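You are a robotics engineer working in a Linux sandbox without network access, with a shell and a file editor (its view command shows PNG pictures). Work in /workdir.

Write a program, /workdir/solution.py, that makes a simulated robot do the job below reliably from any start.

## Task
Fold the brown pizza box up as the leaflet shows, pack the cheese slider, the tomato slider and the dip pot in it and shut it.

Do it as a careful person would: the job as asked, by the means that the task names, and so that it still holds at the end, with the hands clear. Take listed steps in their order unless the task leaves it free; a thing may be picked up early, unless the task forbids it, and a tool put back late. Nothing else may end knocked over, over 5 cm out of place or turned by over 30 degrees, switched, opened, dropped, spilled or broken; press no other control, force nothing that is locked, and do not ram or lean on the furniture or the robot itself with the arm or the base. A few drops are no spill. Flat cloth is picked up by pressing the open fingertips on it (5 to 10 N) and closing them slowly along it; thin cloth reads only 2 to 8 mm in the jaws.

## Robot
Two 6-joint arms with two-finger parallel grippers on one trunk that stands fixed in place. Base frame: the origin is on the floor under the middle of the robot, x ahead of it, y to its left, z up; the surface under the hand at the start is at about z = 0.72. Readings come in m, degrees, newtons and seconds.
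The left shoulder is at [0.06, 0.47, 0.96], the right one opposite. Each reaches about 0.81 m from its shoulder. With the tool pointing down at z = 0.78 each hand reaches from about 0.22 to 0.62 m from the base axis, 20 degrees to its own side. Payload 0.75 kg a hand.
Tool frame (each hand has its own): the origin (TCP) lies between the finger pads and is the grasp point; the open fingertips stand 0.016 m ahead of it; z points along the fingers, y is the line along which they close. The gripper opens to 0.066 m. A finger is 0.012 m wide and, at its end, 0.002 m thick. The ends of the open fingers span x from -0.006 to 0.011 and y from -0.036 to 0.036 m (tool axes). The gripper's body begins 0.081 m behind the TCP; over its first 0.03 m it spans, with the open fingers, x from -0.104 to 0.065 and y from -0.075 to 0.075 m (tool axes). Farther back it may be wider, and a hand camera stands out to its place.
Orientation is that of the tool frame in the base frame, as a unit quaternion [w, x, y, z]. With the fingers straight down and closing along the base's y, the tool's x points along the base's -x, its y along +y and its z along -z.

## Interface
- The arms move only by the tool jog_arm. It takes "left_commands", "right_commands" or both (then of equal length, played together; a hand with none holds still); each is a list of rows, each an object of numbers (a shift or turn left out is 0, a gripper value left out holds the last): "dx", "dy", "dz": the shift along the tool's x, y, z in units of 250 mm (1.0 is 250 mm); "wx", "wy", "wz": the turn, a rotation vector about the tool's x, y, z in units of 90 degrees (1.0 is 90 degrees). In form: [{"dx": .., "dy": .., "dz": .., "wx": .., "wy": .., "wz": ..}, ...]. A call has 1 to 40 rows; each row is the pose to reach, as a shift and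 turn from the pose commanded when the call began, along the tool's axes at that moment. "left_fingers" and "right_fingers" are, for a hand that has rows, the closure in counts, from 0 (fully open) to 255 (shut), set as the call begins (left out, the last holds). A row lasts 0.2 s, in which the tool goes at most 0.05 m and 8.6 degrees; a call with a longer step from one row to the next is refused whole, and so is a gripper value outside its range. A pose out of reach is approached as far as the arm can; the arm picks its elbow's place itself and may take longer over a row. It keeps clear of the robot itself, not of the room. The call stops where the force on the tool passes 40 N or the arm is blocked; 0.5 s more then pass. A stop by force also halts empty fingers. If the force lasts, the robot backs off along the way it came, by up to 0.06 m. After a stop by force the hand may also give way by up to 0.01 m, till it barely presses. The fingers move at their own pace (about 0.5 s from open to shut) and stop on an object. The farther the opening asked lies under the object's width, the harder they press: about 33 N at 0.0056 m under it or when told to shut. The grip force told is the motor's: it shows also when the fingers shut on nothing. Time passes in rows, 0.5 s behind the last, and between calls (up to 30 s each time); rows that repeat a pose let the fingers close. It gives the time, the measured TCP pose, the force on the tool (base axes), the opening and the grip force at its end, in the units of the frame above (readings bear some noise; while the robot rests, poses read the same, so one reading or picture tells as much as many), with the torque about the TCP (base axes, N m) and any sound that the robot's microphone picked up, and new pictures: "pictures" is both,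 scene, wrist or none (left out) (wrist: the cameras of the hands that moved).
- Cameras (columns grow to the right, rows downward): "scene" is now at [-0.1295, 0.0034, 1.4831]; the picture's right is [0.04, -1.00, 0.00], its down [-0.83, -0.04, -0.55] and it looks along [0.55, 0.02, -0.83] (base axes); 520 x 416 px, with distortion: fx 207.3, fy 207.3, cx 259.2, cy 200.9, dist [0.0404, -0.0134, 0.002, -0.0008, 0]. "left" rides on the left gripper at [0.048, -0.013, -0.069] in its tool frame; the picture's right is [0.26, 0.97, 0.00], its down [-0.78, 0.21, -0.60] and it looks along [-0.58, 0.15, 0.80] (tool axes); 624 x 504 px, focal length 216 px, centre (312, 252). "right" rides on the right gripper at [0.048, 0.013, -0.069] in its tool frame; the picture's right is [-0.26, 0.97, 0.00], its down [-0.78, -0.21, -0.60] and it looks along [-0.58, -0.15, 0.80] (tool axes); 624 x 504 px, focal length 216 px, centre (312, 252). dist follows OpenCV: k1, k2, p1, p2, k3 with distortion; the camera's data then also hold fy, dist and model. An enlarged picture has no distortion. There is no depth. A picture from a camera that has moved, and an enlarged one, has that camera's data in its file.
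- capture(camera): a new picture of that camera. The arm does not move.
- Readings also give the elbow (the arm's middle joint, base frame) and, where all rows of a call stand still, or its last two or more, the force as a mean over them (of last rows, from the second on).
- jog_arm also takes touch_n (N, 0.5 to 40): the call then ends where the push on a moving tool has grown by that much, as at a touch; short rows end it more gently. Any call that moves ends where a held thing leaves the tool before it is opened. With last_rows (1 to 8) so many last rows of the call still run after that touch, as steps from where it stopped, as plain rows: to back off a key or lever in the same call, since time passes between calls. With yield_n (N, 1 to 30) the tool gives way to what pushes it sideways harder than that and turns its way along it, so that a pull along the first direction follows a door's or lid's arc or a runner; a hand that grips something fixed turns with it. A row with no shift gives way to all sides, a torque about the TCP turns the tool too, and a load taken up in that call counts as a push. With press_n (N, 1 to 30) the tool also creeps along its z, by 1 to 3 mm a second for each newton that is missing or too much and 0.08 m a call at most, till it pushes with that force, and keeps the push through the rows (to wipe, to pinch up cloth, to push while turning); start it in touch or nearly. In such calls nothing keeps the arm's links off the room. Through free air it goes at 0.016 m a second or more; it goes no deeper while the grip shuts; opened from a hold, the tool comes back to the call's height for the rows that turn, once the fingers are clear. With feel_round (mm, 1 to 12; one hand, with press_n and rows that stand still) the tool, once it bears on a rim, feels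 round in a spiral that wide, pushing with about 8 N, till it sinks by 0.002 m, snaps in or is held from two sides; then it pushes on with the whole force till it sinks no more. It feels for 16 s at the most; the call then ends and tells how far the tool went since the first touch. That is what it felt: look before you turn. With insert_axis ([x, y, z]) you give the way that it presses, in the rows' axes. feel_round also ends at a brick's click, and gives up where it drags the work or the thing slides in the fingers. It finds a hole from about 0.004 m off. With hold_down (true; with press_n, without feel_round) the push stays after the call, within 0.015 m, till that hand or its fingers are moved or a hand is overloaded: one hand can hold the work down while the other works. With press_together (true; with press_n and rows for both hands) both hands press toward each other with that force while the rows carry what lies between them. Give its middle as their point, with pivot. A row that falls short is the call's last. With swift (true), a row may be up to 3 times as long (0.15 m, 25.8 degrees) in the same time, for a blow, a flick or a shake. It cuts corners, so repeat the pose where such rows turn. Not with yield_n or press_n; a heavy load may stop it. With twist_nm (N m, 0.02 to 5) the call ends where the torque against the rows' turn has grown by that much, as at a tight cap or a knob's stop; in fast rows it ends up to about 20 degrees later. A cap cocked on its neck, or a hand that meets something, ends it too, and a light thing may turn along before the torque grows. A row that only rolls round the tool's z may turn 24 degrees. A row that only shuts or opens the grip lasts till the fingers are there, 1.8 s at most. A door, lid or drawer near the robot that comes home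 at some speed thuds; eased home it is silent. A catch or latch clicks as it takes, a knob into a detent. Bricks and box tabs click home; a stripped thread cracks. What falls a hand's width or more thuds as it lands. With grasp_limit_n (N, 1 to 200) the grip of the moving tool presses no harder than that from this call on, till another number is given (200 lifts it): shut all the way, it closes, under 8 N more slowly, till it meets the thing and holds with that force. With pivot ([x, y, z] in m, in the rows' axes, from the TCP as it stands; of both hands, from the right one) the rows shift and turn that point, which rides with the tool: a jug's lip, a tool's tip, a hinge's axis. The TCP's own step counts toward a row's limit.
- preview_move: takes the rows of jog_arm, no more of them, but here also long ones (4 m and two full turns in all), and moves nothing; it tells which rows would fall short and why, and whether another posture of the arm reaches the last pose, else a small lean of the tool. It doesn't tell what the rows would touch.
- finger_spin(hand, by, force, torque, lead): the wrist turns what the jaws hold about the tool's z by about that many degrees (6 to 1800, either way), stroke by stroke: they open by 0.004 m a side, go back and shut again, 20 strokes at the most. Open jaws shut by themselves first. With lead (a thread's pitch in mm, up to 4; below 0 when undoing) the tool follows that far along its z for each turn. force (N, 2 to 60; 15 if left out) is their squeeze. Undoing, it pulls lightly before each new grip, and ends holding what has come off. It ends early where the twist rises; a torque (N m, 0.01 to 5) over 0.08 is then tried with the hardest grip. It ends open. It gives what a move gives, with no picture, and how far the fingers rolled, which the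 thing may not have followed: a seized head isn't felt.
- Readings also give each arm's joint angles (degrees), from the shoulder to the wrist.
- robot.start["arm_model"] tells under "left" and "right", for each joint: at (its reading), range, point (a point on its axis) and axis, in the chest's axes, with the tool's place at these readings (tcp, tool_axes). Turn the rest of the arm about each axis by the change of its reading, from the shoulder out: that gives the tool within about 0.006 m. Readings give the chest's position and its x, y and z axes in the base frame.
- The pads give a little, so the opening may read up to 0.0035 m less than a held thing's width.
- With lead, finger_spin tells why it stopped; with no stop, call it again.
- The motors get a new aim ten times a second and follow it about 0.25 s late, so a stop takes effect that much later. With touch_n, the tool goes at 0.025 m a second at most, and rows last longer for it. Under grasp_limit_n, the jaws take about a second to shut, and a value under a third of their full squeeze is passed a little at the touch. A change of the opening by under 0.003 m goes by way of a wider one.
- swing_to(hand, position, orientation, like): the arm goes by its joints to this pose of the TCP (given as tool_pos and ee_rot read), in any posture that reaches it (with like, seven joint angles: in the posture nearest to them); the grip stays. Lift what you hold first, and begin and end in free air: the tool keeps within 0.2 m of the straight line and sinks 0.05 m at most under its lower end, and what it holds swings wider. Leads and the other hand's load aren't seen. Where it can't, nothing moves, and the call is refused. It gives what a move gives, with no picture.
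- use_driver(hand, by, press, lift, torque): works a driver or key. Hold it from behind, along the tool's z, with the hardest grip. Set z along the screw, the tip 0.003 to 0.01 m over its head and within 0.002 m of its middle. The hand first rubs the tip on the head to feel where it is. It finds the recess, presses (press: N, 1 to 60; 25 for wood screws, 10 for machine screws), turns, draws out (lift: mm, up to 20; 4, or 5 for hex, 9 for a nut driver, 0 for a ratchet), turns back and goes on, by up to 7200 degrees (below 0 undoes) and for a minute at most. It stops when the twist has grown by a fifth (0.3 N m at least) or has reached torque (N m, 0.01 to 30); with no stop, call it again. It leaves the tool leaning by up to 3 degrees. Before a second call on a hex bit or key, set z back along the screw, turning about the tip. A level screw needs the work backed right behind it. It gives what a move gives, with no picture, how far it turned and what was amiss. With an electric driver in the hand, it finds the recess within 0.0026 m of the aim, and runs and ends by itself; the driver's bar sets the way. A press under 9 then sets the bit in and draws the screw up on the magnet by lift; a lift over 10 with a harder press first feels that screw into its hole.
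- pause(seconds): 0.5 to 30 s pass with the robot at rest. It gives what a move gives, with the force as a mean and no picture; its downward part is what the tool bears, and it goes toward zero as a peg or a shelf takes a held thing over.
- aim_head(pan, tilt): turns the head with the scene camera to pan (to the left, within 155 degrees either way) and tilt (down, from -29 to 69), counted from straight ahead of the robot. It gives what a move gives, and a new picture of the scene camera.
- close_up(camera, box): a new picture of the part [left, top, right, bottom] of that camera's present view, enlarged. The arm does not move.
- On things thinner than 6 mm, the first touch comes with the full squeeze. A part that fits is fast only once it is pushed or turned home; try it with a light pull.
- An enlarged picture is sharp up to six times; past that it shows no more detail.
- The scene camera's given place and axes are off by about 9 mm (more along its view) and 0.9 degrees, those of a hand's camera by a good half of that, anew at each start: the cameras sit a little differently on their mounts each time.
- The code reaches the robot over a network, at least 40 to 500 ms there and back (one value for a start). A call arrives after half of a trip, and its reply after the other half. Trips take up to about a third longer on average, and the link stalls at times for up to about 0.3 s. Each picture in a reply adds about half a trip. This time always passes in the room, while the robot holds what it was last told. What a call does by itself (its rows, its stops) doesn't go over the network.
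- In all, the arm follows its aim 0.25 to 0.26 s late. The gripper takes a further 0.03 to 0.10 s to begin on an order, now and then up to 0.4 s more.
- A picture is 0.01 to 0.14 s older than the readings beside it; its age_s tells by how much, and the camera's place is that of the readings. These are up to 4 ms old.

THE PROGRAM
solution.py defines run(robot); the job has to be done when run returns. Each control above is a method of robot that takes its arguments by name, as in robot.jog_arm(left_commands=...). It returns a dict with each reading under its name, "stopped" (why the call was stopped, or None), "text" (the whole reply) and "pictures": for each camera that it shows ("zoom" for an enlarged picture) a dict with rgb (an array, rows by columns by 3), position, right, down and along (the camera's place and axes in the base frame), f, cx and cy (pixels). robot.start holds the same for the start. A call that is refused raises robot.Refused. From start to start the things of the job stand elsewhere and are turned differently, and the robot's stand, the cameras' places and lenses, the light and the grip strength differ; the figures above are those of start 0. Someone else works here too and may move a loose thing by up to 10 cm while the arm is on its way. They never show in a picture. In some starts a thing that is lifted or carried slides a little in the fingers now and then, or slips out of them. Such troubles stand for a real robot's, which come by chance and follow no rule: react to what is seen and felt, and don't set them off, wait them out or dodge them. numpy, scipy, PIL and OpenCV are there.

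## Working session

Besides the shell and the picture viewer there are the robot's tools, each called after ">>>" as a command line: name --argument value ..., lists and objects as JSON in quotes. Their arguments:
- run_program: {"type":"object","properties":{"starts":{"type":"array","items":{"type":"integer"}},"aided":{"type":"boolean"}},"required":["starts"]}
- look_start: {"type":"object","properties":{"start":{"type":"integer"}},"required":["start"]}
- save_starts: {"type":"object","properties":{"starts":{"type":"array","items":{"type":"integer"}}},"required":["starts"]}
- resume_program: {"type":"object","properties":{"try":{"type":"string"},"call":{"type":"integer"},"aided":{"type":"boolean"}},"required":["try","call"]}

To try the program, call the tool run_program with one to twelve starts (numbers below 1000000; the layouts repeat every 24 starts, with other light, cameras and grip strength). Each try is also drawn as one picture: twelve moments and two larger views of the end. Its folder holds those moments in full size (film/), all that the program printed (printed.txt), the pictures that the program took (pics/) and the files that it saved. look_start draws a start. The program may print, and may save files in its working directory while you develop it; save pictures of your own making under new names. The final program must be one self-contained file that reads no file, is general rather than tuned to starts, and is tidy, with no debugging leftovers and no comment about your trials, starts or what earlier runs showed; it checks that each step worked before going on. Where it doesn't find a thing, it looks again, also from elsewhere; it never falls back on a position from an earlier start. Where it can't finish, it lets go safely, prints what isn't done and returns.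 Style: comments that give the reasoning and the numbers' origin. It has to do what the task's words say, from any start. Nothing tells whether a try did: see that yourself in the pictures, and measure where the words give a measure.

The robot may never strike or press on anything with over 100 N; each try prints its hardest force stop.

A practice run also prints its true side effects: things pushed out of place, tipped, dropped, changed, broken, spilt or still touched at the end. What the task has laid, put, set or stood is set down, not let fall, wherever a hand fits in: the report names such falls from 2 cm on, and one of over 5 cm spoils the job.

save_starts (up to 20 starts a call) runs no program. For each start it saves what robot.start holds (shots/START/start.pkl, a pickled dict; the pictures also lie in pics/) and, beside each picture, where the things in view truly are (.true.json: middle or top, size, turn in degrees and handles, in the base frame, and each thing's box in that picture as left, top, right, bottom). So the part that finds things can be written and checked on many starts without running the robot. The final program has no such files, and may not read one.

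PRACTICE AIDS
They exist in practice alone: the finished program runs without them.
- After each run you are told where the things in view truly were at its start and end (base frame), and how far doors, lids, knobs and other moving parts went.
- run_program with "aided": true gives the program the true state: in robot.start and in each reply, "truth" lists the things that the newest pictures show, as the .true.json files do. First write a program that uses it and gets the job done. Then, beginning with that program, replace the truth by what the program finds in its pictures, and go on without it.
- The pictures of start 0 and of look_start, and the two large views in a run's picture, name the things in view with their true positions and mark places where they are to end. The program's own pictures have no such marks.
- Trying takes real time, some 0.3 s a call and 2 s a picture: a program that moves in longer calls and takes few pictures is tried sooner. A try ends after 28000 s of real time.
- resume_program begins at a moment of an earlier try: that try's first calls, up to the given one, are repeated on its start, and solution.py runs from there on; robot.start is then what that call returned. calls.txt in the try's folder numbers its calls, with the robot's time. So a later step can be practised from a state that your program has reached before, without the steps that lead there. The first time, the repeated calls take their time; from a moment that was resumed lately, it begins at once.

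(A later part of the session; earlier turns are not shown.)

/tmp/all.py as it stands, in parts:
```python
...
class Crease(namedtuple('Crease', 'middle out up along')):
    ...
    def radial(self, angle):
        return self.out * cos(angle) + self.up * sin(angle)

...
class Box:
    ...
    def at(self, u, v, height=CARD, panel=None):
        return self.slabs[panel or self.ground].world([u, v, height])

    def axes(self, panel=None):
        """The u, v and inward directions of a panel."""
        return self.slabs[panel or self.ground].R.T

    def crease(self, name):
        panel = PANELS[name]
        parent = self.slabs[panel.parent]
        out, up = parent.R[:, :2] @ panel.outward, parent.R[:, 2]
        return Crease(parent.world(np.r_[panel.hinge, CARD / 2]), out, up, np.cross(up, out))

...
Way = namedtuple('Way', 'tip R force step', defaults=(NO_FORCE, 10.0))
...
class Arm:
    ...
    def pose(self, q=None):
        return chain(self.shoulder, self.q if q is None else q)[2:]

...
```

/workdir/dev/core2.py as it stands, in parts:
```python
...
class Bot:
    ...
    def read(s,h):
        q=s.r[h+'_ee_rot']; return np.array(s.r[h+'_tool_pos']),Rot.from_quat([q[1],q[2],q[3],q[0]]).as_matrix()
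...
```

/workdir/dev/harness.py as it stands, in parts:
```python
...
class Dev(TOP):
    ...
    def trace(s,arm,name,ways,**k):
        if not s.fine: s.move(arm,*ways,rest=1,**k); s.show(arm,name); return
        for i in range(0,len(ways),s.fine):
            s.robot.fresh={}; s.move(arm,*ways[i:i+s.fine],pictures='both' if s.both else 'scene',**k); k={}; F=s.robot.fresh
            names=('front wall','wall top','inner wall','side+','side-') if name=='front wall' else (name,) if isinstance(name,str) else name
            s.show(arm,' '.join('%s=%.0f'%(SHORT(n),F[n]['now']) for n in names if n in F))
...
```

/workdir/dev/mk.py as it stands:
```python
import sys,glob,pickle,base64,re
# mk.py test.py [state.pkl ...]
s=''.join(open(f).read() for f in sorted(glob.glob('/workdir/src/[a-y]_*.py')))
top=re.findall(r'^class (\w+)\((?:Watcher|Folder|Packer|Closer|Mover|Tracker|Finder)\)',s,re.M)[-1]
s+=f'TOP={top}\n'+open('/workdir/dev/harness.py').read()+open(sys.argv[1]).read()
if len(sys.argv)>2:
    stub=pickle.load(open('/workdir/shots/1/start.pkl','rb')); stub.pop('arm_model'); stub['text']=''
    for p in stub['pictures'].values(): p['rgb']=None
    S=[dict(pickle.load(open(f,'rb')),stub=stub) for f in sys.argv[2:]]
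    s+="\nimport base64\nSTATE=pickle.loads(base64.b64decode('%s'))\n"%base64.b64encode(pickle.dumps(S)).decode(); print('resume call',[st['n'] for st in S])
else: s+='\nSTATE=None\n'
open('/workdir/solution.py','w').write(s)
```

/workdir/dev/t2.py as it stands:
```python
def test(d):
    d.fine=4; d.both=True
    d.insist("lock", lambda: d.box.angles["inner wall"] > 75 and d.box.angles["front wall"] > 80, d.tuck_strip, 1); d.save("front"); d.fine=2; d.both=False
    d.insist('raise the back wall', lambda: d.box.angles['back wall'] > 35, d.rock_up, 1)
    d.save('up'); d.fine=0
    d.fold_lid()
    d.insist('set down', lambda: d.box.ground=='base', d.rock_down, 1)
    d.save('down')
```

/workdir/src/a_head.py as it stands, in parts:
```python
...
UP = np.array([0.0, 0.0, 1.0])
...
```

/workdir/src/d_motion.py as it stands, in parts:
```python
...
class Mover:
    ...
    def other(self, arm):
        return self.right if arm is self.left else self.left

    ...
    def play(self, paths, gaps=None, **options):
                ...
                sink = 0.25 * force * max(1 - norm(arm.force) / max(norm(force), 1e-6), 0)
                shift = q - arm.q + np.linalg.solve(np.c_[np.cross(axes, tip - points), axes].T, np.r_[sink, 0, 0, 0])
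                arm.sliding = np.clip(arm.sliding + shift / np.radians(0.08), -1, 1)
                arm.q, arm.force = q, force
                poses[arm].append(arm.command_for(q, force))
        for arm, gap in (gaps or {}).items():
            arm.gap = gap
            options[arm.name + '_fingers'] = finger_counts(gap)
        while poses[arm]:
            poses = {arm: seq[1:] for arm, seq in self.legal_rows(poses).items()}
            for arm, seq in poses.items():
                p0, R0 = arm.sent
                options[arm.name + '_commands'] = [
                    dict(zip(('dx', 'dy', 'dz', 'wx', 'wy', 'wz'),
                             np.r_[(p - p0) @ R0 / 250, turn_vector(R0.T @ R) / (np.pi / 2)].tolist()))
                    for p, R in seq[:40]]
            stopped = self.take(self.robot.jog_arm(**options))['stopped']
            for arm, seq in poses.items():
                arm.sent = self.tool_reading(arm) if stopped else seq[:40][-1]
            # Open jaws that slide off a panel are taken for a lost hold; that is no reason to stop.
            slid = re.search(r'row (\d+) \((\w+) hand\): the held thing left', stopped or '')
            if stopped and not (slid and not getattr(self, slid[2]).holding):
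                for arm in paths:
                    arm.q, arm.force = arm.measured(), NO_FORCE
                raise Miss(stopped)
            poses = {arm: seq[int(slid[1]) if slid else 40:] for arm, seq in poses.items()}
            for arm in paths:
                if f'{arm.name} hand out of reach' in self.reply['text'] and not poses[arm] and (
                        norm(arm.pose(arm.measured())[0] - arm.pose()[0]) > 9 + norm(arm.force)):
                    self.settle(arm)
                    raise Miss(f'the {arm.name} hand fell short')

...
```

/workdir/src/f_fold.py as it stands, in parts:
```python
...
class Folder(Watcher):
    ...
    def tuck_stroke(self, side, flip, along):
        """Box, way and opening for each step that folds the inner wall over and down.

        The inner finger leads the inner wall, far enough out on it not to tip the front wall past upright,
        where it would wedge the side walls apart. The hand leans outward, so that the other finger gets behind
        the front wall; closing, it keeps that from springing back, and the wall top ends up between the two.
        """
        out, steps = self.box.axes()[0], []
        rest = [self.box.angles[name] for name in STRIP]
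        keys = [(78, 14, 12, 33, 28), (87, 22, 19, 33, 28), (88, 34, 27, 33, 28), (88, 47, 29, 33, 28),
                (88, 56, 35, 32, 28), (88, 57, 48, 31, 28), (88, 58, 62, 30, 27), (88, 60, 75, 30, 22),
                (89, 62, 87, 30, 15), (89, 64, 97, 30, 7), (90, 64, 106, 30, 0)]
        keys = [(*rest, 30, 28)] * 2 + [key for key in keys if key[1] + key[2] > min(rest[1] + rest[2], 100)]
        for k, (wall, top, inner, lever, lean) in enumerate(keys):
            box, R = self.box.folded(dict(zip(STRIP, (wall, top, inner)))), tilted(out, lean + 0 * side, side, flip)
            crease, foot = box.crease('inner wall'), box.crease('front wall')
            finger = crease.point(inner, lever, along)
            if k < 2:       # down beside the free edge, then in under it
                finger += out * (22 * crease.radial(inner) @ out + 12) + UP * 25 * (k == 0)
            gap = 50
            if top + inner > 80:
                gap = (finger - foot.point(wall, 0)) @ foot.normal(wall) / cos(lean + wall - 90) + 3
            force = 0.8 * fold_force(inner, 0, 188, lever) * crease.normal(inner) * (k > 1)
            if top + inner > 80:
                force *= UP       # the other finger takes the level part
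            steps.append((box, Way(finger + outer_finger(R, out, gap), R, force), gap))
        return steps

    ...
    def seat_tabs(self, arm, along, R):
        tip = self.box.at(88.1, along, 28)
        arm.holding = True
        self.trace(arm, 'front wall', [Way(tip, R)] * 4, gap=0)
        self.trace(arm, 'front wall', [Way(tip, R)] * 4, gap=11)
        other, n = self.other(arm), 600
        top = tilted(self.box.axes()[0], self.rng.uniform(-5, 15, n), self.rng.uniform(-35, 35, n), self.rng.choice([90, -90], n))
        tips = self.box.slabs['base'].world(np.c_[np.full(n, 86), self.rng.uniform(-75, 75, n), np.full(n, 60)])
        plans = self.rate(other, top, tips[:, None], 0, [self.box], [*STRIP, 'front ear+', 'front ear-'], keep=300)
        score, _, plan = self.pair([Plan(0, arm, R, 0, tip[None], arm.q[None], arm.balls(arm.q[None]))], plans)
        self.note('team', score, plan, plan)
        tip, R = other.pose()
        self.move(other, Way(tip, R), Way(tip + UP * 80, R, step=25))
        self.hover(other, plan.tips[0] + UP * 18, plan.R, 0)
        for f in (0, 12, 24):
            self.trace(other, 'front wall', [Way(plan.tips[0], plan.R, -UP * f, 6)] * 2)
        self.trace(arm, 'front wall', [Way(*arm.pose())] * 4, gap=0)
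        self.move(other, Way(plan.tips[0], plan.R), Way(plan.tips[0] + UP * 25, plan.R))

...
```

```bash
cd /workdir; cut -c1-170 $(ls -d runs/*|tail -1)/log.txt | grep -v "^ *\(File\|~\|\^\)"
```

```text
221 team 88 apart 30: l 28 at [177 50] z [-0 -41] | r 30 at [-60 20] z [-12 19]
227   FW=51 WT=13 IW=12 S+=83 S-=86 l tip [172 51 67] err [-5 1 -0] ff [0 0 0] F [-0 -2 1] gap 50.0 grip 0.0
228   FW=84 WT=14 IW=13 S+=83 S-=86 l tip [110 51 84] err [-9 1 1] ff [-1 -0 -0] F [2 1 -2] gap 49.8 grip 0.0
229   FW=91 WT=23 IW=20 S+=83 S-=86 l tip [91 51 77] err [-4 1 -1] ff [-2 0 -1] F [3 7 4] gap 49.8 grip 0.0
230   FW=91 WT=33 IW=28 S+=83 S-=86 l tip [83 51 68] err [-1 1 -0] ff [-1 -0 -2] F [4 7 4] gap 49.8 grip 0.1
231   FW=91 WT=46 IW=29 S+=83 S-=86 l tip [78 51 60] err [-1 1 0] ff [-1 -0 -2] F [3 7 6] gap 50.0 grip 0.2
232   FW=91 WT=56 IW=30 S+=83 S-=86 l tip [75 50 54] err [-2 -0 2] ff [0 0 -3] F [2 7 7] gap 47.3 grip 1.1
233   FW=91 WT=61 IW=34 S+=85 S-=85 l tip [73 49 49] err [-4 -1 5] ff [0 0 -4] F [2 6 9] gap 45.8 grip 1.1
234   FW=91 WT=61 IW=44 S+=86 S-=85 l tip [74 48 46] err [-5 -2 7] ff [0 0 -4] F [1 5 9] gap 41.4 grip 3.1
235 | stopped in row 1 (left hand): the held thing left the tool; the commanded pose is now the measured one
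235   FW=90 WT=66 IW=51 S+=87 S-=87 l tip [76 48 43] err [-4 -2 9] ff [0 0 -4] F [-1 -0 2] gap 35.8 grip 1.6
236 | stopped in row 2 (left hand): the held thing left the tool; the commanded pose is now the measured one
236   FW=87 WT=74 IW=54 S+=88 S-=88 l tip [80 47 42] err [-3 -3 10] ff [0 0 -3] F [-1 1 0] gap 30.5 grip 4.8
237 | stopped in row 3 (left hand): the held thing left the tool; the commanded pose is now the measured one
237   FW=88 WT=82 IW=64 S+=89 S-=89 l tip [82 47 38] err [-3 -3 7] ff [0 0 -2] F [-2 -3 4] gap 23.8 grip 2.9
238 | stopped in row 3 (left hand): the held thing left the tool; the commanded pose is now the measured one
238   FW=88 WT=84 IW=67 S+=89 S-=89 l tip [83 48 38] err [-4 -2 8] ff [0 0 -1] F [-1 -3 3] gap 21.8 grip 3.0
239   FW=89 WT=85 IW=80 S+=89 S-=89 l tip [86 48 38] err [-2 -2 10] ff [0 0 0] F [3 9 8] gap 14.1 grip 21.6
240   FW=89 WT=85 IW=80 S+=89 S-=89 l tip [86 48 38] err [-2 -2 10] ff [0 0 0] F [2 3 1] gap 14.6 grip 9.9
240 team 61 apart -80: r 31 at [86 -60] z [-1 48] | r 31 at [86 -60] z [-1 48]
244   FW=89 WT=85 IW=81 S+=89 S-=89 r tip [87 -61 62] err [1 -1 2] ff [0 0 0] F [1 0 1] gap 0.0 grip 16.9
245   FW=89 WT=85 IW=81 S+=89 S-=89 r tip [86 -61 59] err [-0 -0 -1] ff [0 0 -12] F [-1 2 8] gap 0.0 grip 17.5
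246   FW=89 WT=85 IW=81 S+=89 S-=89 r tip [86 -61 59] err [0 -0 -1] ff [0 0 -24] F [-1 2 20] gap 0.0 grip 17.2
247   FW=89 WT=85 IW=81 S+=89 S-=89 l tip [86 47 38] err [-2 -3 10] ff [0 0 0] F [-1 -4 -0] gap 14.1 grip 22.6
253    T look [ 318.3 -173.4   47.4]  BE+=86 BE-=87 FE+=89 FE-=89 FW=52 IW=47 S+=87 S-=88 WT=48
253 Traceback (most recent call last):
    try: test(d)
    d.insist("lock", lambda: d.box.angles["inner wall"] > 75 and d.box.angles["front wall"] > 80, d.tuck_strip, 1); d.save("front"); d.fine=2; d.both=False
    raise GiveUp(f'could not {what}')
<run_path>.GiveUp: could not lock

253 END t=549
```

```bash
cd /workdir; python3 - <<'E'
p='src/f_fold.py'; s=open(p).read()
a=s.index("        keys = [(78, 14, 12, 33, 28)"); b=s.index("        keys = [(*rest, 30, 28)] * 2")
s=s[:a]+'''        keys = [(78, 14, 12, 36, 28), (86, 22, 19, 37, 28), (87, 34, 27, 38, 28), (87, 47, 29, 39, 28),
                (87, 56, 35, 39, 28), (87, 58, 48, 40, 28), (87, 62, 60, 41, 25), (88, 66, 70, 42, 19),
                (89, 70, 80, 43, 11), (90, 74, 88, 44, 3)]
'''+s[b:]
s=s.replace("keys = [(*rest, 30, 28)] * 2","keys = [(*rest, 34, 28)] * 2").replace("out * (22 * crease.radial(inner) @ out + 12)","out * (20 * crease.radial(inner) @ out + 12)")
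s=s.replace("            gap = 50\n","            gap = 56\n")
a=s.index("        tip = self.box.at(88.1, along, 28)"); b=s.index("        other, n = self.other(arm), 600")
s=s[:a]+'''        tip, out = self.box.at(87.5, along, 14), self.box.axes()[0]
        self.trace(arm, 'front wall', [Way(tip, R, -UP * 8)] * 3)
        arm.holding = True
        self.trace(arm, 'front wall', [Way(tip, R, -UP * 4)] * 4, gap=0)
        for push in (6, 12, 0):
            self.trace(arm, 'front wall', [Way(tip, R, out * push)] * 3)
        if 'click' in self.heard:
            return
        self.trace(arm, 'front wall', [Way(tip, R)] * 4, gap=9)
'''+s[b:]
s=s.replace("        self.trace(arm, 'front wall', [Way(*arm.pose())] * 4, gap=0)\n","        for gap in (13, 16):\n            self.trace(arm, 'front wall', [Way(*arm.pose())] * 4, gap=gap)\n")
open(p,'w').write(s)
p='src/d_motion.py'; s=open(p).read()
s=s.replace("        while poses[arm]:\n","        slides = 0\n        while poses[arm]:\n")
s=s.replace("            poses = {arm: seq[int(slid[1]) if slid else 40:] for arm, seq in poses.items()}\n","            slides += bool(slid)\n            poses = {arm: seq[int(slid[1]) - (slides < 4) if slid else 40:] for arm, seq in poses.items()}\n")
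open(p,'w').write(s)
E
python3 dev/mk.py dev/t2.py runs/038_start20/state_strip.pkl; N=200 python3 dev/crash.py | head -30 | cut -c1-120
```

```text
resume call [221]
221 team 83 apart 37: l 25 at [180 50] z [-5 -34] | r 28 at [-60 -20] z [2 -15]
227    l tip [174 57 65] err [-6 7 -5] ff [0 0 0] F [-0 1 0] gap 56.0 grip 0.0
228    l tip [105 52 98] err [-16 2 14] ff [-1 -0 -0] F [-0 1 0] gap 56.0 grip 0.0
229    l tip [81 57 79] err [-16 7 -1] ff [-1 0 -1] F [-0 1 0] gap 56.0 grip 0.0
230    l tip [71 57 68] err [-13 7 -3] ff [-1 0 -2] F [-0 1 0] gap 56.0 grip 0.0
231    l tip [67 57 58] err [-10 7 -3] ff [-1 -0 -2] F [-0 1 0] gap 56.0 grip 0.0
232    l tip [69 55 47] err [-5 5 -4] ff [0 0 -2] F [-0 1 0] gap 53.9 grip 0.0
233    l tip [68 56 36] err [-5 6 -4] ff [0 0 -3] F [-0 1 0] gap 53.9 grip 0.0
234    l tip [70 56 26] err [-5 6 -4] ff [0 0 -3] F [-0 1 0] gap 49.5 grip 0.0
235    l tip [71 56 21] err [-5 6 -4] ff [0 0 -3] F [-0 1 0] gap 42.6 grip 0.0
236    l tip [74 56 17] err [-5 6 -3] ff [0 0 -2] F [-0 1 0] gap 34.2 grip 0.0
237    l tip [77 55 15] err [-6 5 -1] ff [0 0 -1] F [-0 1 0] gap 26.1 grip 0.0
238    l tip [90 63 -0] err [3 13 -14] ff [0 0 -8] F [-0 1 0] gap 26.1 grip 0.0
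239    l tip [89 59 5] err [2 9 -9] ff [0 0 -4] F [-0 1 0] gap 2.0 grip 0.0
240    l tip [133 43 13] err [46 -7 -1] ff [6 -0 0] F [-0 1 0] gap 2.0 grip 0.0
241    l tip [179 30 22] err [91 -20 8] ff [12 -0 0] F [-0 1 0] gap 2.0 grip 0.0
242    l tip [86 49 28] err [-2 -1 14] ff [0 0 0] F [-0 1 0] gap 2.0 grip 0.0
243    l tip [86 49 28] err [-2 -1 14] ff [0 0 0] F [-0 1 0] gap 10.3 grip 0.0
243 team 61 apart -80: r 31 at [86 -61] z [1 55] | r 31 at [86 -61] z [1 55]
247    r tip [83 -56 57] err [-3 5 -3] ff [0 0 0] F [-0 0 1] gap 2.0 grip 0.1
248    r tip [78 -59 46] err [-8 3 -14] ff [0 0 -12] F [-0 0 1] gap 2.0 grip 0.1
249    r tip [72 -60 33] err [-14 1 -27] ff [0 0 -24] F [-0 0 1] gap 2.0 grip 0.1
250    l tip [86 49 28] err [-2 -1 14] ff [0 0 0] F [-0 1 0] gap 13.8 grip 0.0
251    l tip [86 49 28] err [-2 -1 14] ff [0 0 0] F [-0 1 0] gap 16.6 grip 0.0
254 STATE front t=57
254 hold 26 right
259   pinch r tip [88 -0 18] err [0 -1 0] ff [0 0 0] F [-0 0 1] gap 2.0 grip 0.1
260    r tip [140 -11 59] err [10 -7 17] ff [0 0 0] F [-0 0 1] gap 2.0 grip 0.1
261    r tip [209 -20 108] err [9 -8 21] ff [0 0 0] F [-0 0 1] gap 2.0 grip 0.1
262    r tip [240 -26 142] err [3 -8 16] ff [0 0 0] F [-0 0 1] gap 2.0 grip 0.1
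```

```bash
cd /workdir; ls; wc -l src/* dev/*.py; ls runs | tail -5; cat dev/t2.py
```

```text
dev
pics
runs
shots
solution.py
src
start0
v
   118 src/a_head.py
    99 src/b_box.py
   138 src/c_arm.py
   256 src/d_motion.py
   286 src/e_vision.py
   559 src/f_fold.py
     9 dev/build.py
    19 dev/cal1.py
    38 dev/cal2.py
    32 dev/cal3.py
   225 dev/core1.py
   246 dev/core2.py
    26 dev/crash.py
    41 dev/dry.py
    13 dev/e1.py
    31 dev/e2.py
    21 dev/e3.py
    20 dev/e4.py
    17 dev/e5.py
    33 dev/e6.py
    21 dev/e7.py
    22 dev/e8.py
    15 dev/feas.py
    58 dev/fing.py
    40 dev/fit0.py
    14 dev/fr.py
    18 dev/geo1.py
    21 dev/geo2.py
    22 dev/geo3.py
   111 dev/harness.py
    40 dev/kin.py
    21 dev/lay.py
    55 dev/lib0.py
    12 dev/load.py
    12 dev/mk.py
    13 dev/mont.py
     7 dev/rec.py
    24 dev/shot.py
    16 dev/stiff.py
    10 dev/t1.py
     8 dev/t2.py
    13 dev/t3.py
    17 dev/vis0.py
  2817 total
039_start20
040_start20
041_start20
042_start20
043_start20
def test(d):
    d.fine=4; d.both=True
    d.insist("lock", lambda: d.box.angles["inner wall"] > 75 and d.box.angles["front wall"] > 80, d.tuck_strip, 1); d.save("front"); d.fine=2; d.both=False
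    d.insist('raise the back wall', lambda: d.box.angles['back wall'] > 35, d.rock_up, 1)
    d.save('up'); d.fine=0
    d.fold_lid()
    d.insist('set down', lambda: d.box.ground=='base', d.rock_down, 1)
    d.save('down')
```

>>> resume_program --try "038_start20" --call 221 --aided true

```text
start 20: the program ran to its end; ended at 570 s after 45 calls; force stops 0; side effects: none; picture: runs/044_start20/film.png
truly, at the start (base frame, m): brown pizza box middle [0.327, -0.247, 0.721], turned 114.0 degrees; cheese slider middle [0.594, 0.038, 0.745], turned -45.0 degrees; brown pizza box inside top [0.325, -0.247, 0.723], turned 114.0 degrees; tomato slider middle [0.656, 0.101, 0.745], turned -5.0 degrees; dip pot middle [0.532, -0.024, 0.738], turned -45.0 degrees; brown pizza box front wall middle [0.436, -0.199, 0.721], turned to -0.0 degrees (shut 90.0, open 0.0); brown pizza box wall top middle [0.464, -0.186, 0.721], turned to -0.0 degrees (shut 90.0, open 0.0); brown pizza box right front ear middle [0.384, -0.086, 0.721], turned to -0.0 degrees (shut 90.0, open 0.0); brown pizza box right side middle [0.276, -0.133, 0.721], turned to 0.0 degrees (shut 90.0, open 0.0); brown pizza box inner wall middle [0.492, -0.174, 0.721], turned to -0.0 degrees (shut 90.0, open 0.0); brown pizza box left front ear middle [0.484, -0.313, 0.721], turned to -0.0 degrees (shut 90.0, open 0.0); brown pizza box left side middle [0.377, -0.36, 0.721], turned to 0.0 degrees (shut 90.0, open 0.0); brown pizza box back wall middle [0.217, -0.295, 0.721], turned to -0.0 degrees (shut 90.0, open 0.0); brown pizza box left back ear middle [0.269, -0.408, 0.721], turned to 0.0 degrees (shut 90.0, open 0.0); order tray middle [0.594, 0.038, 0.724], turned -45.0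 degrees; pizza box leaflet middle [0.449, -0.538, 0.853], turned -141.0 degrees
truly, at the end (base frame, m): brown pizza box middle [0.356, -0.118, 0.722], turned 134.0 degrees; cheese slider middle [0.595, 0.039, 0.745], turned -45.0 degrees; brown pizza box inside top [0.354, -0.119, 0.723], turned 134.0 degrees; tomato slider middle [0.657, 0.101, 0.745], turned -5.0 degrees; dip pot middle [0.533, -0.023, 0.738], turned -45.0 degrees; brown pizza box inner wall middle [0.436, -0.041, 0.779], turned to 70.7 degrees (shut 90.0, open 0.0); brown pizza box left front ear middle [0.467, -0.106, 0.75], turned to 88.6 degrees (shut 90.0, open 0.0); brown pizza box front wall middle [0.437, -0.04, 0.74], turned to 41.2 degrees (shut 90.0, open 0.0); brown pizza box left side middle [0.423, -0.188, 0.749], turned to 87.5 degrees (shut 90.0, open 0.0); brown pizza box wall top middle [0.452, -0.025, 0.761], turned to 36.2 degrees (shut 90.0, open 0.0); brown pizza box right front ear middle [0.372, -0.006, 0.751], turned to 88.7 degrees (shut 90.0, open 0.0); brown pizza box right side middle [0.288, -0.047, 0.749], turned to 86.6 degrees (shut 90.0, open 0.0); brown pizza box left back ear middle [0.338, -0.229, 0.75], turned to 87.4 degrees (shut 90.0, open 0.0); brown pizza box right back ear middle [0.243, -0.13, 0.751], turned to 86.5 degrees (shut 90.0, open 0.0); brown pizza box back wall middle [0.269, -0.2, 0.722], turned to 0.0 degrees (shut 90.0, open 0.0); order tray middle [0.595, 0.039, 0.724], turned -45.0 degrees
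truly, parts that move: brown pizza box front wall turns from 90 (shut) to 0 (open) degrees: -0 at the start, -0 to 91.1 on the way, 41.2 at the end; brown pizza box wall top turns from 90 (shut) to 0 (open) degrees: -0 at the start, -0 to 69.5 on the way, 36.2 at the end; brown pizza box right front ear turns from 90 (shut) to 0 (open) degrees: -0 at the start, -0 to 97.6 on the way, 88.7 at the end; brown pizza box right side turns from 90 (shut) to 0 (open) degrees: 0 at the start, 0 to 88.2 on the way, 86.6 at the end; brown pizza box inner wall turns from 90 (shut) to 0 (open) degrees: -0 at the start, -0 to 120.6 on the way, 70.7 at the end; brown pizza box left front ear turns from 90 (shut) to 0 (open) degrees: -0 at the start, -0 to 101.9 on the way, 88.6 at the end; brown pizza box left side turns from 90 (shut) to 0 (open) degrees: 0 at the start, 0 to 88.2 on the way, 87.5 at the end; brown pizza box back wall turns from 90 (shut) to 0 (open) degrees: -0 at the start, -0.1 to 1.6 on the way, 0 at the end
Failed to lock (stopped in row 3 (left hand): the held thing left the tool; the commanded pose is now the measured one), looking again.
Failed to raise the back wall (the jaws shut on nothing), looking again.
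```

```bash
cd /workdir; cut -c1-170 $(ls -d runs/*|tail -1)/log.txt | grep -v "^ *\(File\|~\|\^\)"
```

```text
221 team 83 apart 37: l 25 at [180 50] z [-5 -34] | r 28 at [-60 -20] z [2 -15]
227   FW=51 WT=13 IW=12 S+=83 S-=86 l tip [174 52 70] err [-6 2 -1] ff [0 0 0] F [-0 -1 2] gap 56.0 grip 0.0
228   FW=84 WT=14 IW=13 S+=83 S-=86 l tip [112 53 84] err [-8 3 0] ff [-1 -0 -0] F [1 3 -2] gap 55.9 grip 0.1
229   FW=91 WT=21 IW=19 S+=83 S-=86 l tip [92 52 80] err [-5 2 -0] ff [-1 0 -1] F [2 7 3] gap 55.9 grip 0.0
230   FW=91 WT=31 IW=27 S+=83 S-=86 l tip [83 52 70] err [-2 2 -0] ff [-1 0 -2] F [4 7 4] gap 55.9 grip 0.1
231   FW=91 WT=43 IW=30 S+=83 S-=86 l tip [77 52 61] err [-0 2 0] ff [-1 -0 -2] F [4 9 5] gap 55.9 grip 0.2
232   FW=91 WT=55 IW=30 S+=83 S-=86 l tip [72 50 54] err [-2 0 3] ff [0 0 -2] F [3 3 4] gap 53.8 grip 0.1
233   FW=91 WT=55 IW=42 S+=84 S-=85 l tip [71 50 46] err [-2 -0 6] ff [0 0 -3] F [3 8 8] gap 54.0 grip 0.4
234   FW=88 WT=57 IW=61 S+=85 S-=86 l tip [69 50 34] err [-5 -0 3] ff [0 0 -3] F [1 3 5] gap 51.1 grip 2.6
235 | stopped in row 2 (left hand): the held thing left the tool; the commanded pose is now the measured one
236   FW=88 WT=56 IW=78 S+=86 S-=86 l tip [76 48 28] err [-1 -2 3] ff [0 0 -3] F [1 3 4] gap 43.8 grip 0.8
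237   FW=88 WT=56 IW=89 S+=86 S-=86 l tip [77 48 26] err [-3 -2 6] ff [0 0 -2] F [1 5 5] gap 33.5 grip 1.0
238   FW=89 WT=56 IW=99 S+=86 S-=86 l tip [79 49 23] err [-4 -1 6] ff [0 0 -1] F [2 6 6] gap 27.4 grip 1.5
239 | stopped in row 2 (left hand): the held thing left the tool; the commanded pose is now the measured one
240   FW=89 WT=54 IW=107 S+=87 S-=87 l tip [80 55 13] err [-7 5 -1] ff [0 0 -8] F [-2 0 4] gap 26.9 grip 1.2
241   FW=90 WT=59 IW=120 S+=88 S-=88 l tip [87 55 11] err [-0 5 -3] ff [0 0 -4] F [-1 0 5] gap 8.5 grip 23.1
242   FW=90 WT=59 IW=120 S+=88 S-=88 l tip [89 53 11] err [2 3 -3] ff [6 -0 0] F [-8 4 -4] gap 8.5 grip 23.0
243   FW=90 WT=60 IW=120 S+=88 S-=88 l tip [105 46 11] err [18 -4 -3] ff [12 -0 0] F [-18 -10 -9] gap 9.5 grip 22.8
244   FW=90 WT=60 IW=120 S+=88 S-=88 l tip [105 47 12] err [17 -3 -2] ff [0 0 0] F [-0 -9 -6] gap 9.2 grip 22.7
245   FW=90 WT=57 IW=121 S+=88 S-=88 l tip [104 47 14] err [16 -3 0] ff [0 0 0] F [1 -6 -0] gap 10.6 grip 6.8
245 team 61 apart -80: r 31 at [86 -61] z [1 55] | r 31 at [86 -61] z [1 55]
249   FW=90 WT=58 IW=120 S+=88 S-=88 r tip [90 -63 63] err [4 -2 3] ff [0 0 0] F [-0 -0 3] gap 0.0 grip 16.9
250   FW=90 WT=59 IW=120 S+=88 S-=88 r tip [90 -63 62] err [4 -2 2] ff [0 0 -12] F [-1 1 13] gap 0.0 grip 16.8
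251 | stopped in row 3 (left hand): the held thing left the tool; the commanded pose is now the measured one
251 miss lock stopped in row 3 (left hand): the held thing left the tool; the commanded pose is now the measured one
256    T look [ 323.9 -160.    44.9] dz 50 BE+=86 BE-=87 BW=2 FE+=89 FE-=89 FW=88 IW=97 S+=88 S-=88 WT=50
256 STATE front t=554
256 hold 26 right
261   pinch r tip [88 0 18] err [-1 -0 -0] ff [0 0 0] F [-1 -1 3] gap 0.0 grip 18.5
261 miss raise the back wall the jaws shut on nothing
266    T look [ 353.3 -117.2   43.4]  BE+=86 BE-=87 FE+=89 FE-=89 FW=41 IW=71 S+=87 S-=88 WT=36
266 Traceback (most recent call last):
    try: test(d)
    d.insist('raise the back wall', lambda: d.box.angles['back wall'] > 35, d.rock_up, 1)
    raise GiveUp(f'could not {what}')
<run_path>.GiveUp: could not raise the back wall

266 END t=570
```

```bash
cd /workdir; cat src/a_head.py src/b_box.py src/c_arm.py
```

```text
"""Fold the pizza box, pack it and shut it.

Lengths are in mm, forces in N; hinge angles and leans are in degrees, joint angles in radians.
"""
import heapq
import re
from collections import namedtuple

import cv2
import numpy as np
from scipy.ndimage import map_coordinates
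from scipy.spatial.transform import Rotation

TABLE = 720.0
UP = np.array([0.0, 0.0, 1.0])
NO_FORCE = np.zeros(3)


class GiveUp(Exception):
    """A step cannot be finished."""


class Miss(Exception):
    """One attempt at a step went wrong."""


# ---------------------------------------------------------------- geometry

def norm(v):
    return np.linalg.norm(v, axis=-1)


def unit(v):
    v = np.asarray(v, float)
    return v / norm(v)[..., None]


def cos(degrees):
    return np.cos(np.radians(degrees))


def sin(degrees):
    return np.sin(np.radians(degrees))


def rot(axis, angle):
    """Rotations about the x, y or z axis (0, 1, 2) by any array of angles."""
    R = np.zeros(np.shape(angle) + (3, 3))
    i, j = (axis + 1) % 3, (axis + 2) % 3
    R[..., axis, axis] = 1
    R[..., i, i] = R[..., j, j] = np.cos(angle)
    R[..., j, i] = np.sin(angle)
    R[..., i, j] = -np.sin(angle)
    return R


def turn(vector):
    return cv2.Rodrigues(np.asarray(vector, float))[0]


def about(axis, degrees):
    """Rotations about a unit vector by any array of angles."""
    K = np.cross(np.eye(3), axis)
    return np.eye(3) + np.multiply.outer(sin(degrees), K) + np.multiply.outer(1 - cos(degrees), K @ K)


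def turn_vector(R):
    return Rotation.from_matrix(R).as_rotvec()


def frame(z, y):
    """Axes with this z, and with y as near to the given one as it can be."""
    z = unit(z)
    y = unit(y - z * np.sum(y * z, axis=-1, keepdims=True))
    return np.stack([np.cross(y, z), y, z], axis=-1)


def polygon_sides(corners):
    """Outward normals and offsets of a convex polygon's sides."""
    run = np.roll(corners, -1, axis=0) - corners
    normals = unit(np.c_[run[:, 1], -run[:, 0]])
    normals *= np.sign(np.sum(normals * (corners - corners.mean(0)), axis=1))[:, None]
    return normals, np.sum(normals * corners, axis=1)


class Slab:
    """A convex polygon with a thickness, lying on the x-y plane of the axes R at t."""

    def __init__(self, corners, thickness, R=np.eye(3), t=np.zeros(3), sides=None):
        self.corners, self.thickness, self.R, self.t = np.asarray(corners, float), thickness, R, t
        self.normals, self.offsets = sides or polygon_sides(self.corners)

    def world(self, points):
        return np.asarray(points, float) @ self.R.T + self.t

    def distance(self, points, sideways=False):
        """Negative inside: how far it is to the nearest face, or to the nearest side."""
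        p = (points - self.t) @ self.R
        aside = (p[..., :2] @ self.normals.T - self.offsets).max(-1)
        above = abs(p[..., 2] - self.thickness / 2) - self.thickness / 2
        outside = np.hypot(np.maximum(aside, 0), np.maximum(above, 0))
        return np.where(outside > 0, outside, aside if sideways else np.maximum(aside, above))

    def range_along(self, eye, rays):
        """How far each ray from the eye goes before it enters the slab; inf for a miss."""
        normals = np.r_[np.c_[self.normals, 0 * self.offsets], [UP, -UP]]
        room = np.r_[self.offsets, self.thickness, 0] - normals @ ((eye - self.t) @ self.R)
        rate = rays @ self.R @ normals.T
        crossing = room / np.where(abs(rate) < 1e-9, 1e-9, rate)
        enters = np.where(rate <= -1e-9, crossing, 0).max(-1)
        leaves = np.where(rate > -1e-9, crossing, np.inf).min(-1)
        return np.where(enters < leaves, enters, np.inf)


def rectangle(x0, x1, y0, y1):
    return [(x0, y0), (x1, y0), (x1, y1), (x0, y1)]


# ---------------------------------------------------------------- the box
# The flat blank, measured in pictures of it: u runs from the middle of the base to the front wall,
# v to the left of that. A '+' or '-' in a panel's name is the sign of its v.

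CARD = 3.0
Panel = namedtuple('Panel', 'parent hinge outward reach corners')


def mirrored(half):
    return half + [(u, -v) for u, v in reversed(half)]


def make_panels():
    panels = {
        'base': Panel(None, None, None, 0, rectangle(-91.7, 91.5, -96.5, 96.5)),
        'front wall': Panel('base', (91.5, 0), (1, 0), 55.0, rectangle(91.5, 146.5, -98, 98)),
        'wall top': Panel('front wall', (146.5, 0), (1, 0), 6.8, rectangle(146.5, 153.3, -94, 94)),
        'inner wall': Panel('wall top', (153.3, 0), (1, 0), 51.5, rectangle(153.3, 204.8, -94, 94)),
        'back wall': Panel('base', (-91.7, 0), (-1, 0), 55.2, rectangle(-146.9, -91.7, -98, 98)),
        'lid': Panel('back wall', (-146.9, 0), (-1, 0), 172.9, rectangle(-319.8, -146.9, -92, 92)),
        'flap': Panel('lid', (-319.8, 0), (-1, 0), 47.2, mirrored([(-319.8, 88), (-367, 78)])),
    }
    for s, tag in ((1, '+'), (-1, '-')):
        panels['side' + tag] = Panel('base', (0, s * 96.5), (0, s), 55.2,
                                     rectangle(-88.2, 88.2, s * 96.5, s * 151.7))
        for e, end in ((1, 'front'), (-1, 'back')):
            ear = [(88.2, 99), (147, 99), (147, 140), (129, 150.2), (88.2, 150.2)]
            panels[f'{end} ear{tag}'] = Panel('side' + tag, (e * 88.2, s * 124.6), (e, 0), 58.8,
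                                              [(e * u, s * v) for u, v in ear])
        wing = [(-150, 92), (-158, 108), (-172, 121), (-204, 135.6), (-292, 135.6), (-312, 92)]
        panels['wing' + tag] = Panel('lid', (-248, s * 92), (0, s), 43.6, [(u, s * v) for u, v in wing])
    return panels


PANELS = make_panels()
SIDES = {name: polygon_sides(np.array(p.corners, float)) for name, p in PANELS.items()}


class Crease(namedtuple('Crease', 'middle out up along')):
    """A crease in the room: its panel starts out along 'out' and folds toward 'up'."""

    def radial(self, angle):
        return self.out * cos(angle) + self.up * sin(angle)

    def normal(self, angle):
        return self.radial(angle + 90)

    def point(self, angle, radius, along=0.0):
        """A point on the panel's outer face."""
        return self.middle + self.radial(angle) * radius - self.normal(angle) * CARD / 2 + self.along * along


class Box:
    """Where the box is: x, y and heading of the blank, the panel that lies on the table, all hinge angles.

    While it is carried, 'tip' turns all of it nose down about the back wall's foot.
    """

    def __init__(self, place, ground='base', angles=None, tip=0.0):
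        self.place = np.array(place, float)
        self.ground = ground
        self.angles = dict.fromkeys(PANELS, 0.0) | (angles or {})
        flat = {'base': (np.eye(3), np.zeros(3))}
        for name, panel in PANELS.items():
            if panel.parent:
                hinge = np.r_[panel.hinge, CARD / 2]
                fold = turn(np.array([panel.outward[1], -panel.outward[0], 0]) * np.radians(self.angles[name]))
                R, t = flat[panel.parent]
                flat[name] = R @ fold, t + R @ (hinge - fold @ hinge)
        heading, foot = rot(2, np.radians(self.place[2])), np.r_[PANELS['back wall'].hinge, CARD / 2]
        tipped = heading @ rot(1, np.radians(tip))
        R0 = tipped @ flat[ground][0].T
        t0 = np.r_[self.place[:2], TABLE] + (heading - tipped) @ foot - R0 @ flat[ground][1]
        self.slabs = {name: Slab(PANELS[name].corners, CARD, R0 @ R, t0 + R0 @ t, SIDES[name])
                      for name, (R, t) in flat.items()}

    def folded(self, angles):
        return Box(self.place, self.ground, self.angles | angles)

    def moved(self, place):
        return Box(place, self.ground, self.angles)

    def at(self, u, v, height=CARD, panel=None):
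        return self.slabs[panel or self.ground].world([u, v, height])

    def axes(self, panel=None):
        """The u, v and inward directions of a panel."""
        return self.slabs[panel or self.ground].R.T

    def crease(self, name):
        panel = PANELS[name]
        parent = self.slabs[panel.parent]
        out, up = parent.R[:, :2] @ panel.outward, parent.R[:, 2]
        return Crease(parent.world(np.r_[panel.hinge, CARD / 2]), out, up, np.cross(up, out))

    def solids(self, *but):
        return [slab for name, slab in self.slabs.items() if name not in but]


# ---------------------------------------------------------------- the arms
# Link lengths and joint ranges are those of robot.start['arm_model'].

UPPER_ARM = np.array([59.55, 0.0, 300.0])
FOREARM, HAND = 300.0, 199.7
TOOL_IN_WRIST = np.array([[0.0, 0, 1], [0, 1, 0], [-1, 0, 0]])
JOINT_AXES = (2, 1, 1, 0, 1, 0)
# The elbow is kept off full stretch and the wrist off straight, where small moves need big joint turns.
JOINT_RANGE = np.radians([[-170, 170], [-100, 68], [14, 172], [-170, 170], [12, 120], [-170, 170]])
TIP = np.array([3.3, 0.0, 15.5])     # between the fingers' ends, in the tool frame
FULL_GAP = 66.0

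# The joints are springs (N m a radian) with friction: a fixed part (N m) and a share of the load.
# Fitted to how far the readings trail the commands, free and pressing.
STIFFNESS = np.array([65.0, 270, 230, 45, 60, 15])
DRY_FRICTION = np.array([0.32, 0.1, 0.3, 0.08, 0.08, 0.07])
LOAD_FRICTION = 0.36

# The hand as balls (x, y, z, radius) in the tool frame: rail, both cameras, motor and wrist.
HAND_BALLS = np.array(
    [(x, y, -86, 16) for x in (-21, 9) for y in (-60, -36, -12, 12, 36, 60)]
    + [(53, 13, -83, 15), (53, -13, -83, 15), (34, 0, -92, 16), (-58, 0, -106, 22), (-88, 0, -117, 31),
       (0, 22, -120, 30), (0, -22, -120, 30), (0, 0, -160, 35), (0, 0, -200, 36)], float)
# One finger likewise, y counted from its end's inner face; the first ball is the part that does the touching.
FINGER_BALLS = np.array([(2.7, 3, 8, 5), (1.7, 6.5, -5, 8), (0.6, 10, -19, 11), (-0.5, 14, -34, 14),
                         (12, 17.5, -44, 12), (-14, 17.5, -44, 12), (-1.6, 17, -62, 16)], float)
FINGER_COUNT = 2 * len(FINGER_BALLS)
RADII = np.r_[np.repeat(FINGER_BALLS[:, 3], 2), HAND_BALLS[:, 3], [32] * 6, [40] * 4]

# The plate that carries both shoulders overhangs the table, lower than the box's walls stand; measured in pictures.
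PLATE = Slab(rectangle(-250, 170, -600, 600), 73, t=np.array([0, 0, 760.0]))
TABLE_TOP = Slab(rectangle(-2000, 2000, -2000, 2000), 500, t=np.array([0, 0, TABLE - 500]))

Way = namedtuple('Way', 'tip R force step', defaults=(NO_FORCE, 10.0))


def chain(shoulder, q):
    """For any array of postures: joint axes, points on them, the tip and the tool's axes."""
    R = np.broadcast_to(np.eye(3), q.shape[:-1] + (3, 3))
    p = np.broadcast_to(shoulder, q.shape[:-1] + (3,))
    axes, points = [], []
    links = {1: UPPER_ARM, 2: np.array([FOREARM, 0, 0]), 5: np.array([HAND, 0, 0])}
    for j, axis in enumerate(JOINT_AXES):
        axes.append(R[..., axis])
        points.append(p)
        R = R @ rot(axis, q[..., j] - (np.pi / 2 if j == 2 else 0))
        if j in links:
            p = p + R @ links[j]
    R = R @ TOOL_IN_WRIST
    return np.stack(axes, -2), np.stack(points, -2), p + R @ TIP, R


def finger_counts(gap):
    """Closure counts for an opening; the linkage is slightly curved."""
    return int(round(np.interp(gap, [0, 24, 45, FULL_GAP], [255, 160, 80, 0])))


class Arm:
    """One arm. Postures are true joint angles: the readings plus the offsets found by calibration."""

    def __init__(self, name):
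        side = 1 if name == 'left' else -1
        self.name = name
        self.shoulder = np.array([60.0, 470.0 * side, 960.0])
        self.signs = np.array([-1, 1, 1, -1, 1, -1]) if side > 0 else np.ones(6)
        self.offsets = np.zeros(6)
        self.q = self.read = self.sent = self.mount = None     # aim, reading, last command, camera place
        self.sliding = np.zeros(6)                             # which way each joint's friction was last taken up
        self.force = NO_FORCE
        self.gap, self.holding = FULL_GAP, False

    def pose(self, q=None):
        return chain(self.shoulder, self.q if q is None else q)[2:]

    def measured(self):
        return self.read + self.offsets

    def solve(self, tip, R):
        """The elbow-up, wrist-down posture for any array of poses; nan where out of reach."""
        wrist_R = R @ TOOL_IN_WRIST.T
        w = tip - R @ TIP - wrist_R[..., 0] * HAND - self.shoulder
        r, d = np.hypot(w[..., 0], w[..., 1]), norm(w)
        upper, crank = norm(UPPER_ARM), np.arctan2(UPPER_ARM[0], UPPER_ARM[2])
        c = (upper ** 2 + d ** 2 - FOREARM ** 2) / (2 * upper * d)
        raised = np.pi / 2 - np.arctan2(w[..., 2], r) - np.arccos(np.where(abs(c) < 1, c, np.nan))
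        q0, q1 = np.arctan2(w[..., 1], w[..., 0]), raised - crank
        q2 = np.arctan2(r - upper * np.sin(raised), w[..., 2] - upper * np.cos(raised)) % (2 * np.pi) - q1
        M = np.swapaxes(rot(2, q0) @ rot(1, q1 + q2 - np.pi / 2), -1, -2) @ wrist_R
        return np.stack([q0, q1, q2, np.arctan2(M[..., 1, 0], -M[..., 2, 0]),
                         np.arccos(np.clip(M[..., 0, 0], -1, 1)), np.arctan2(M[..., 0, 1], M[..., 0, 2])], -1)

    def balls(self, q=None, gap=None):
        """Centres of the balls that cover fingers, hand, forearm and upper arm."""
        _, points, tip, R = chain(self.shoulder, self.q if q is None else q)
        fingers = np.repeat(FINGER_BALLS[:, :3], 2, axis=0)
        fingers[:, 1] += (self.gap if gap is None else gap) / 2
        fingers[1::2, 1] *= -1
        hand = (np.r_[fingers, HAND_BALLS[:, :3]] - TIP) @ np.swapaxes(R, -1, -2) + tip[..., None, :]
        shoulder, elbow, wrist = (points[..., j, None, :] for j in (1, 2, 4))
        return np.concatenate([hand, wrist + (elbow - wrist) * np.linspace(1 / 6, 1, 6)[:, None],
                               elbow + (shoulder - elbow) * np.linspace(0.15, 0.6, 4)[:, None]], -2)

    def command_for(self, q, force):
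        """The TCP pose to command so that the soft joints come to rest at q, pushing with that force."""
        axes, points, tip, R = chain(self.shoulder, q)
        elbow, wrist = points[2], points[4]
        masses = ((1, 0.8, points[1] + (elbow - points[1]) * 0.7), (2, 0.8, elbow + (wrist - elbow) * 0.55),
                  (4, 0.4, wrist + (tip - wrist) * 0.23), (5, 0.6, tip + R @ [-18, 0, -115]))
        weight = sum(np.cross(axes, (at - points) / 1000) @ UP * 9.81 * kg * (np.arange(6) <= last)
                     for last, kg, at in masses)
        push = np.cross(axes, (tip - points) / 1000) @ force
        friction = DRY_FRICTION + LOAD_FRICTION * abs(weight + push)
        # What the robot's own weight compensation leaves over grows with the shoulder's load.
        load = -weight[1]
        sag = np.radians([0, -0.15 * (load - 6), 0.08 * (load - 7), 0.3, -0.1 * (load - 7), -0.2])
        tip, R = self.pose(q - self.offsets + sag + (push + friction * self.sliding) / STIFFNESS)
        return tip - R @ TIP, R


def joint_room(q):
    """Degrees left to the nearest end of a joint's range."""
    room = np.degrees(np.minimum(q - JOINT_RANGE[:, 0], JOINT_RANGE[:, 1] - q).min(-1))
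    return np.nan_to_num(room, nan=-99)


def clearance(balls, solids, skip=0):
    """Least distance from the balls, but for the first 'skip', to any of the solids."""
    least = np.full(balls.shape[:-2], 999.0)
    for solid in solids:
        least = np.minimum(least, (solid.distance(balls[..., skip:, :]) - RADII[skip:]).min(-1))
    return least


def arm_to_arm(a, b):
    squares = (a ** 2).sum(-1)[..., :, None] + (b ** 2).sum(-1)[..., None, :] - 2 * a @ np.swapaxes(b, -1, -2)
    return (np.sqrt(np.maximum(squares, 0)) - RADII[:, None] - RADII).min((-1, -2))
```

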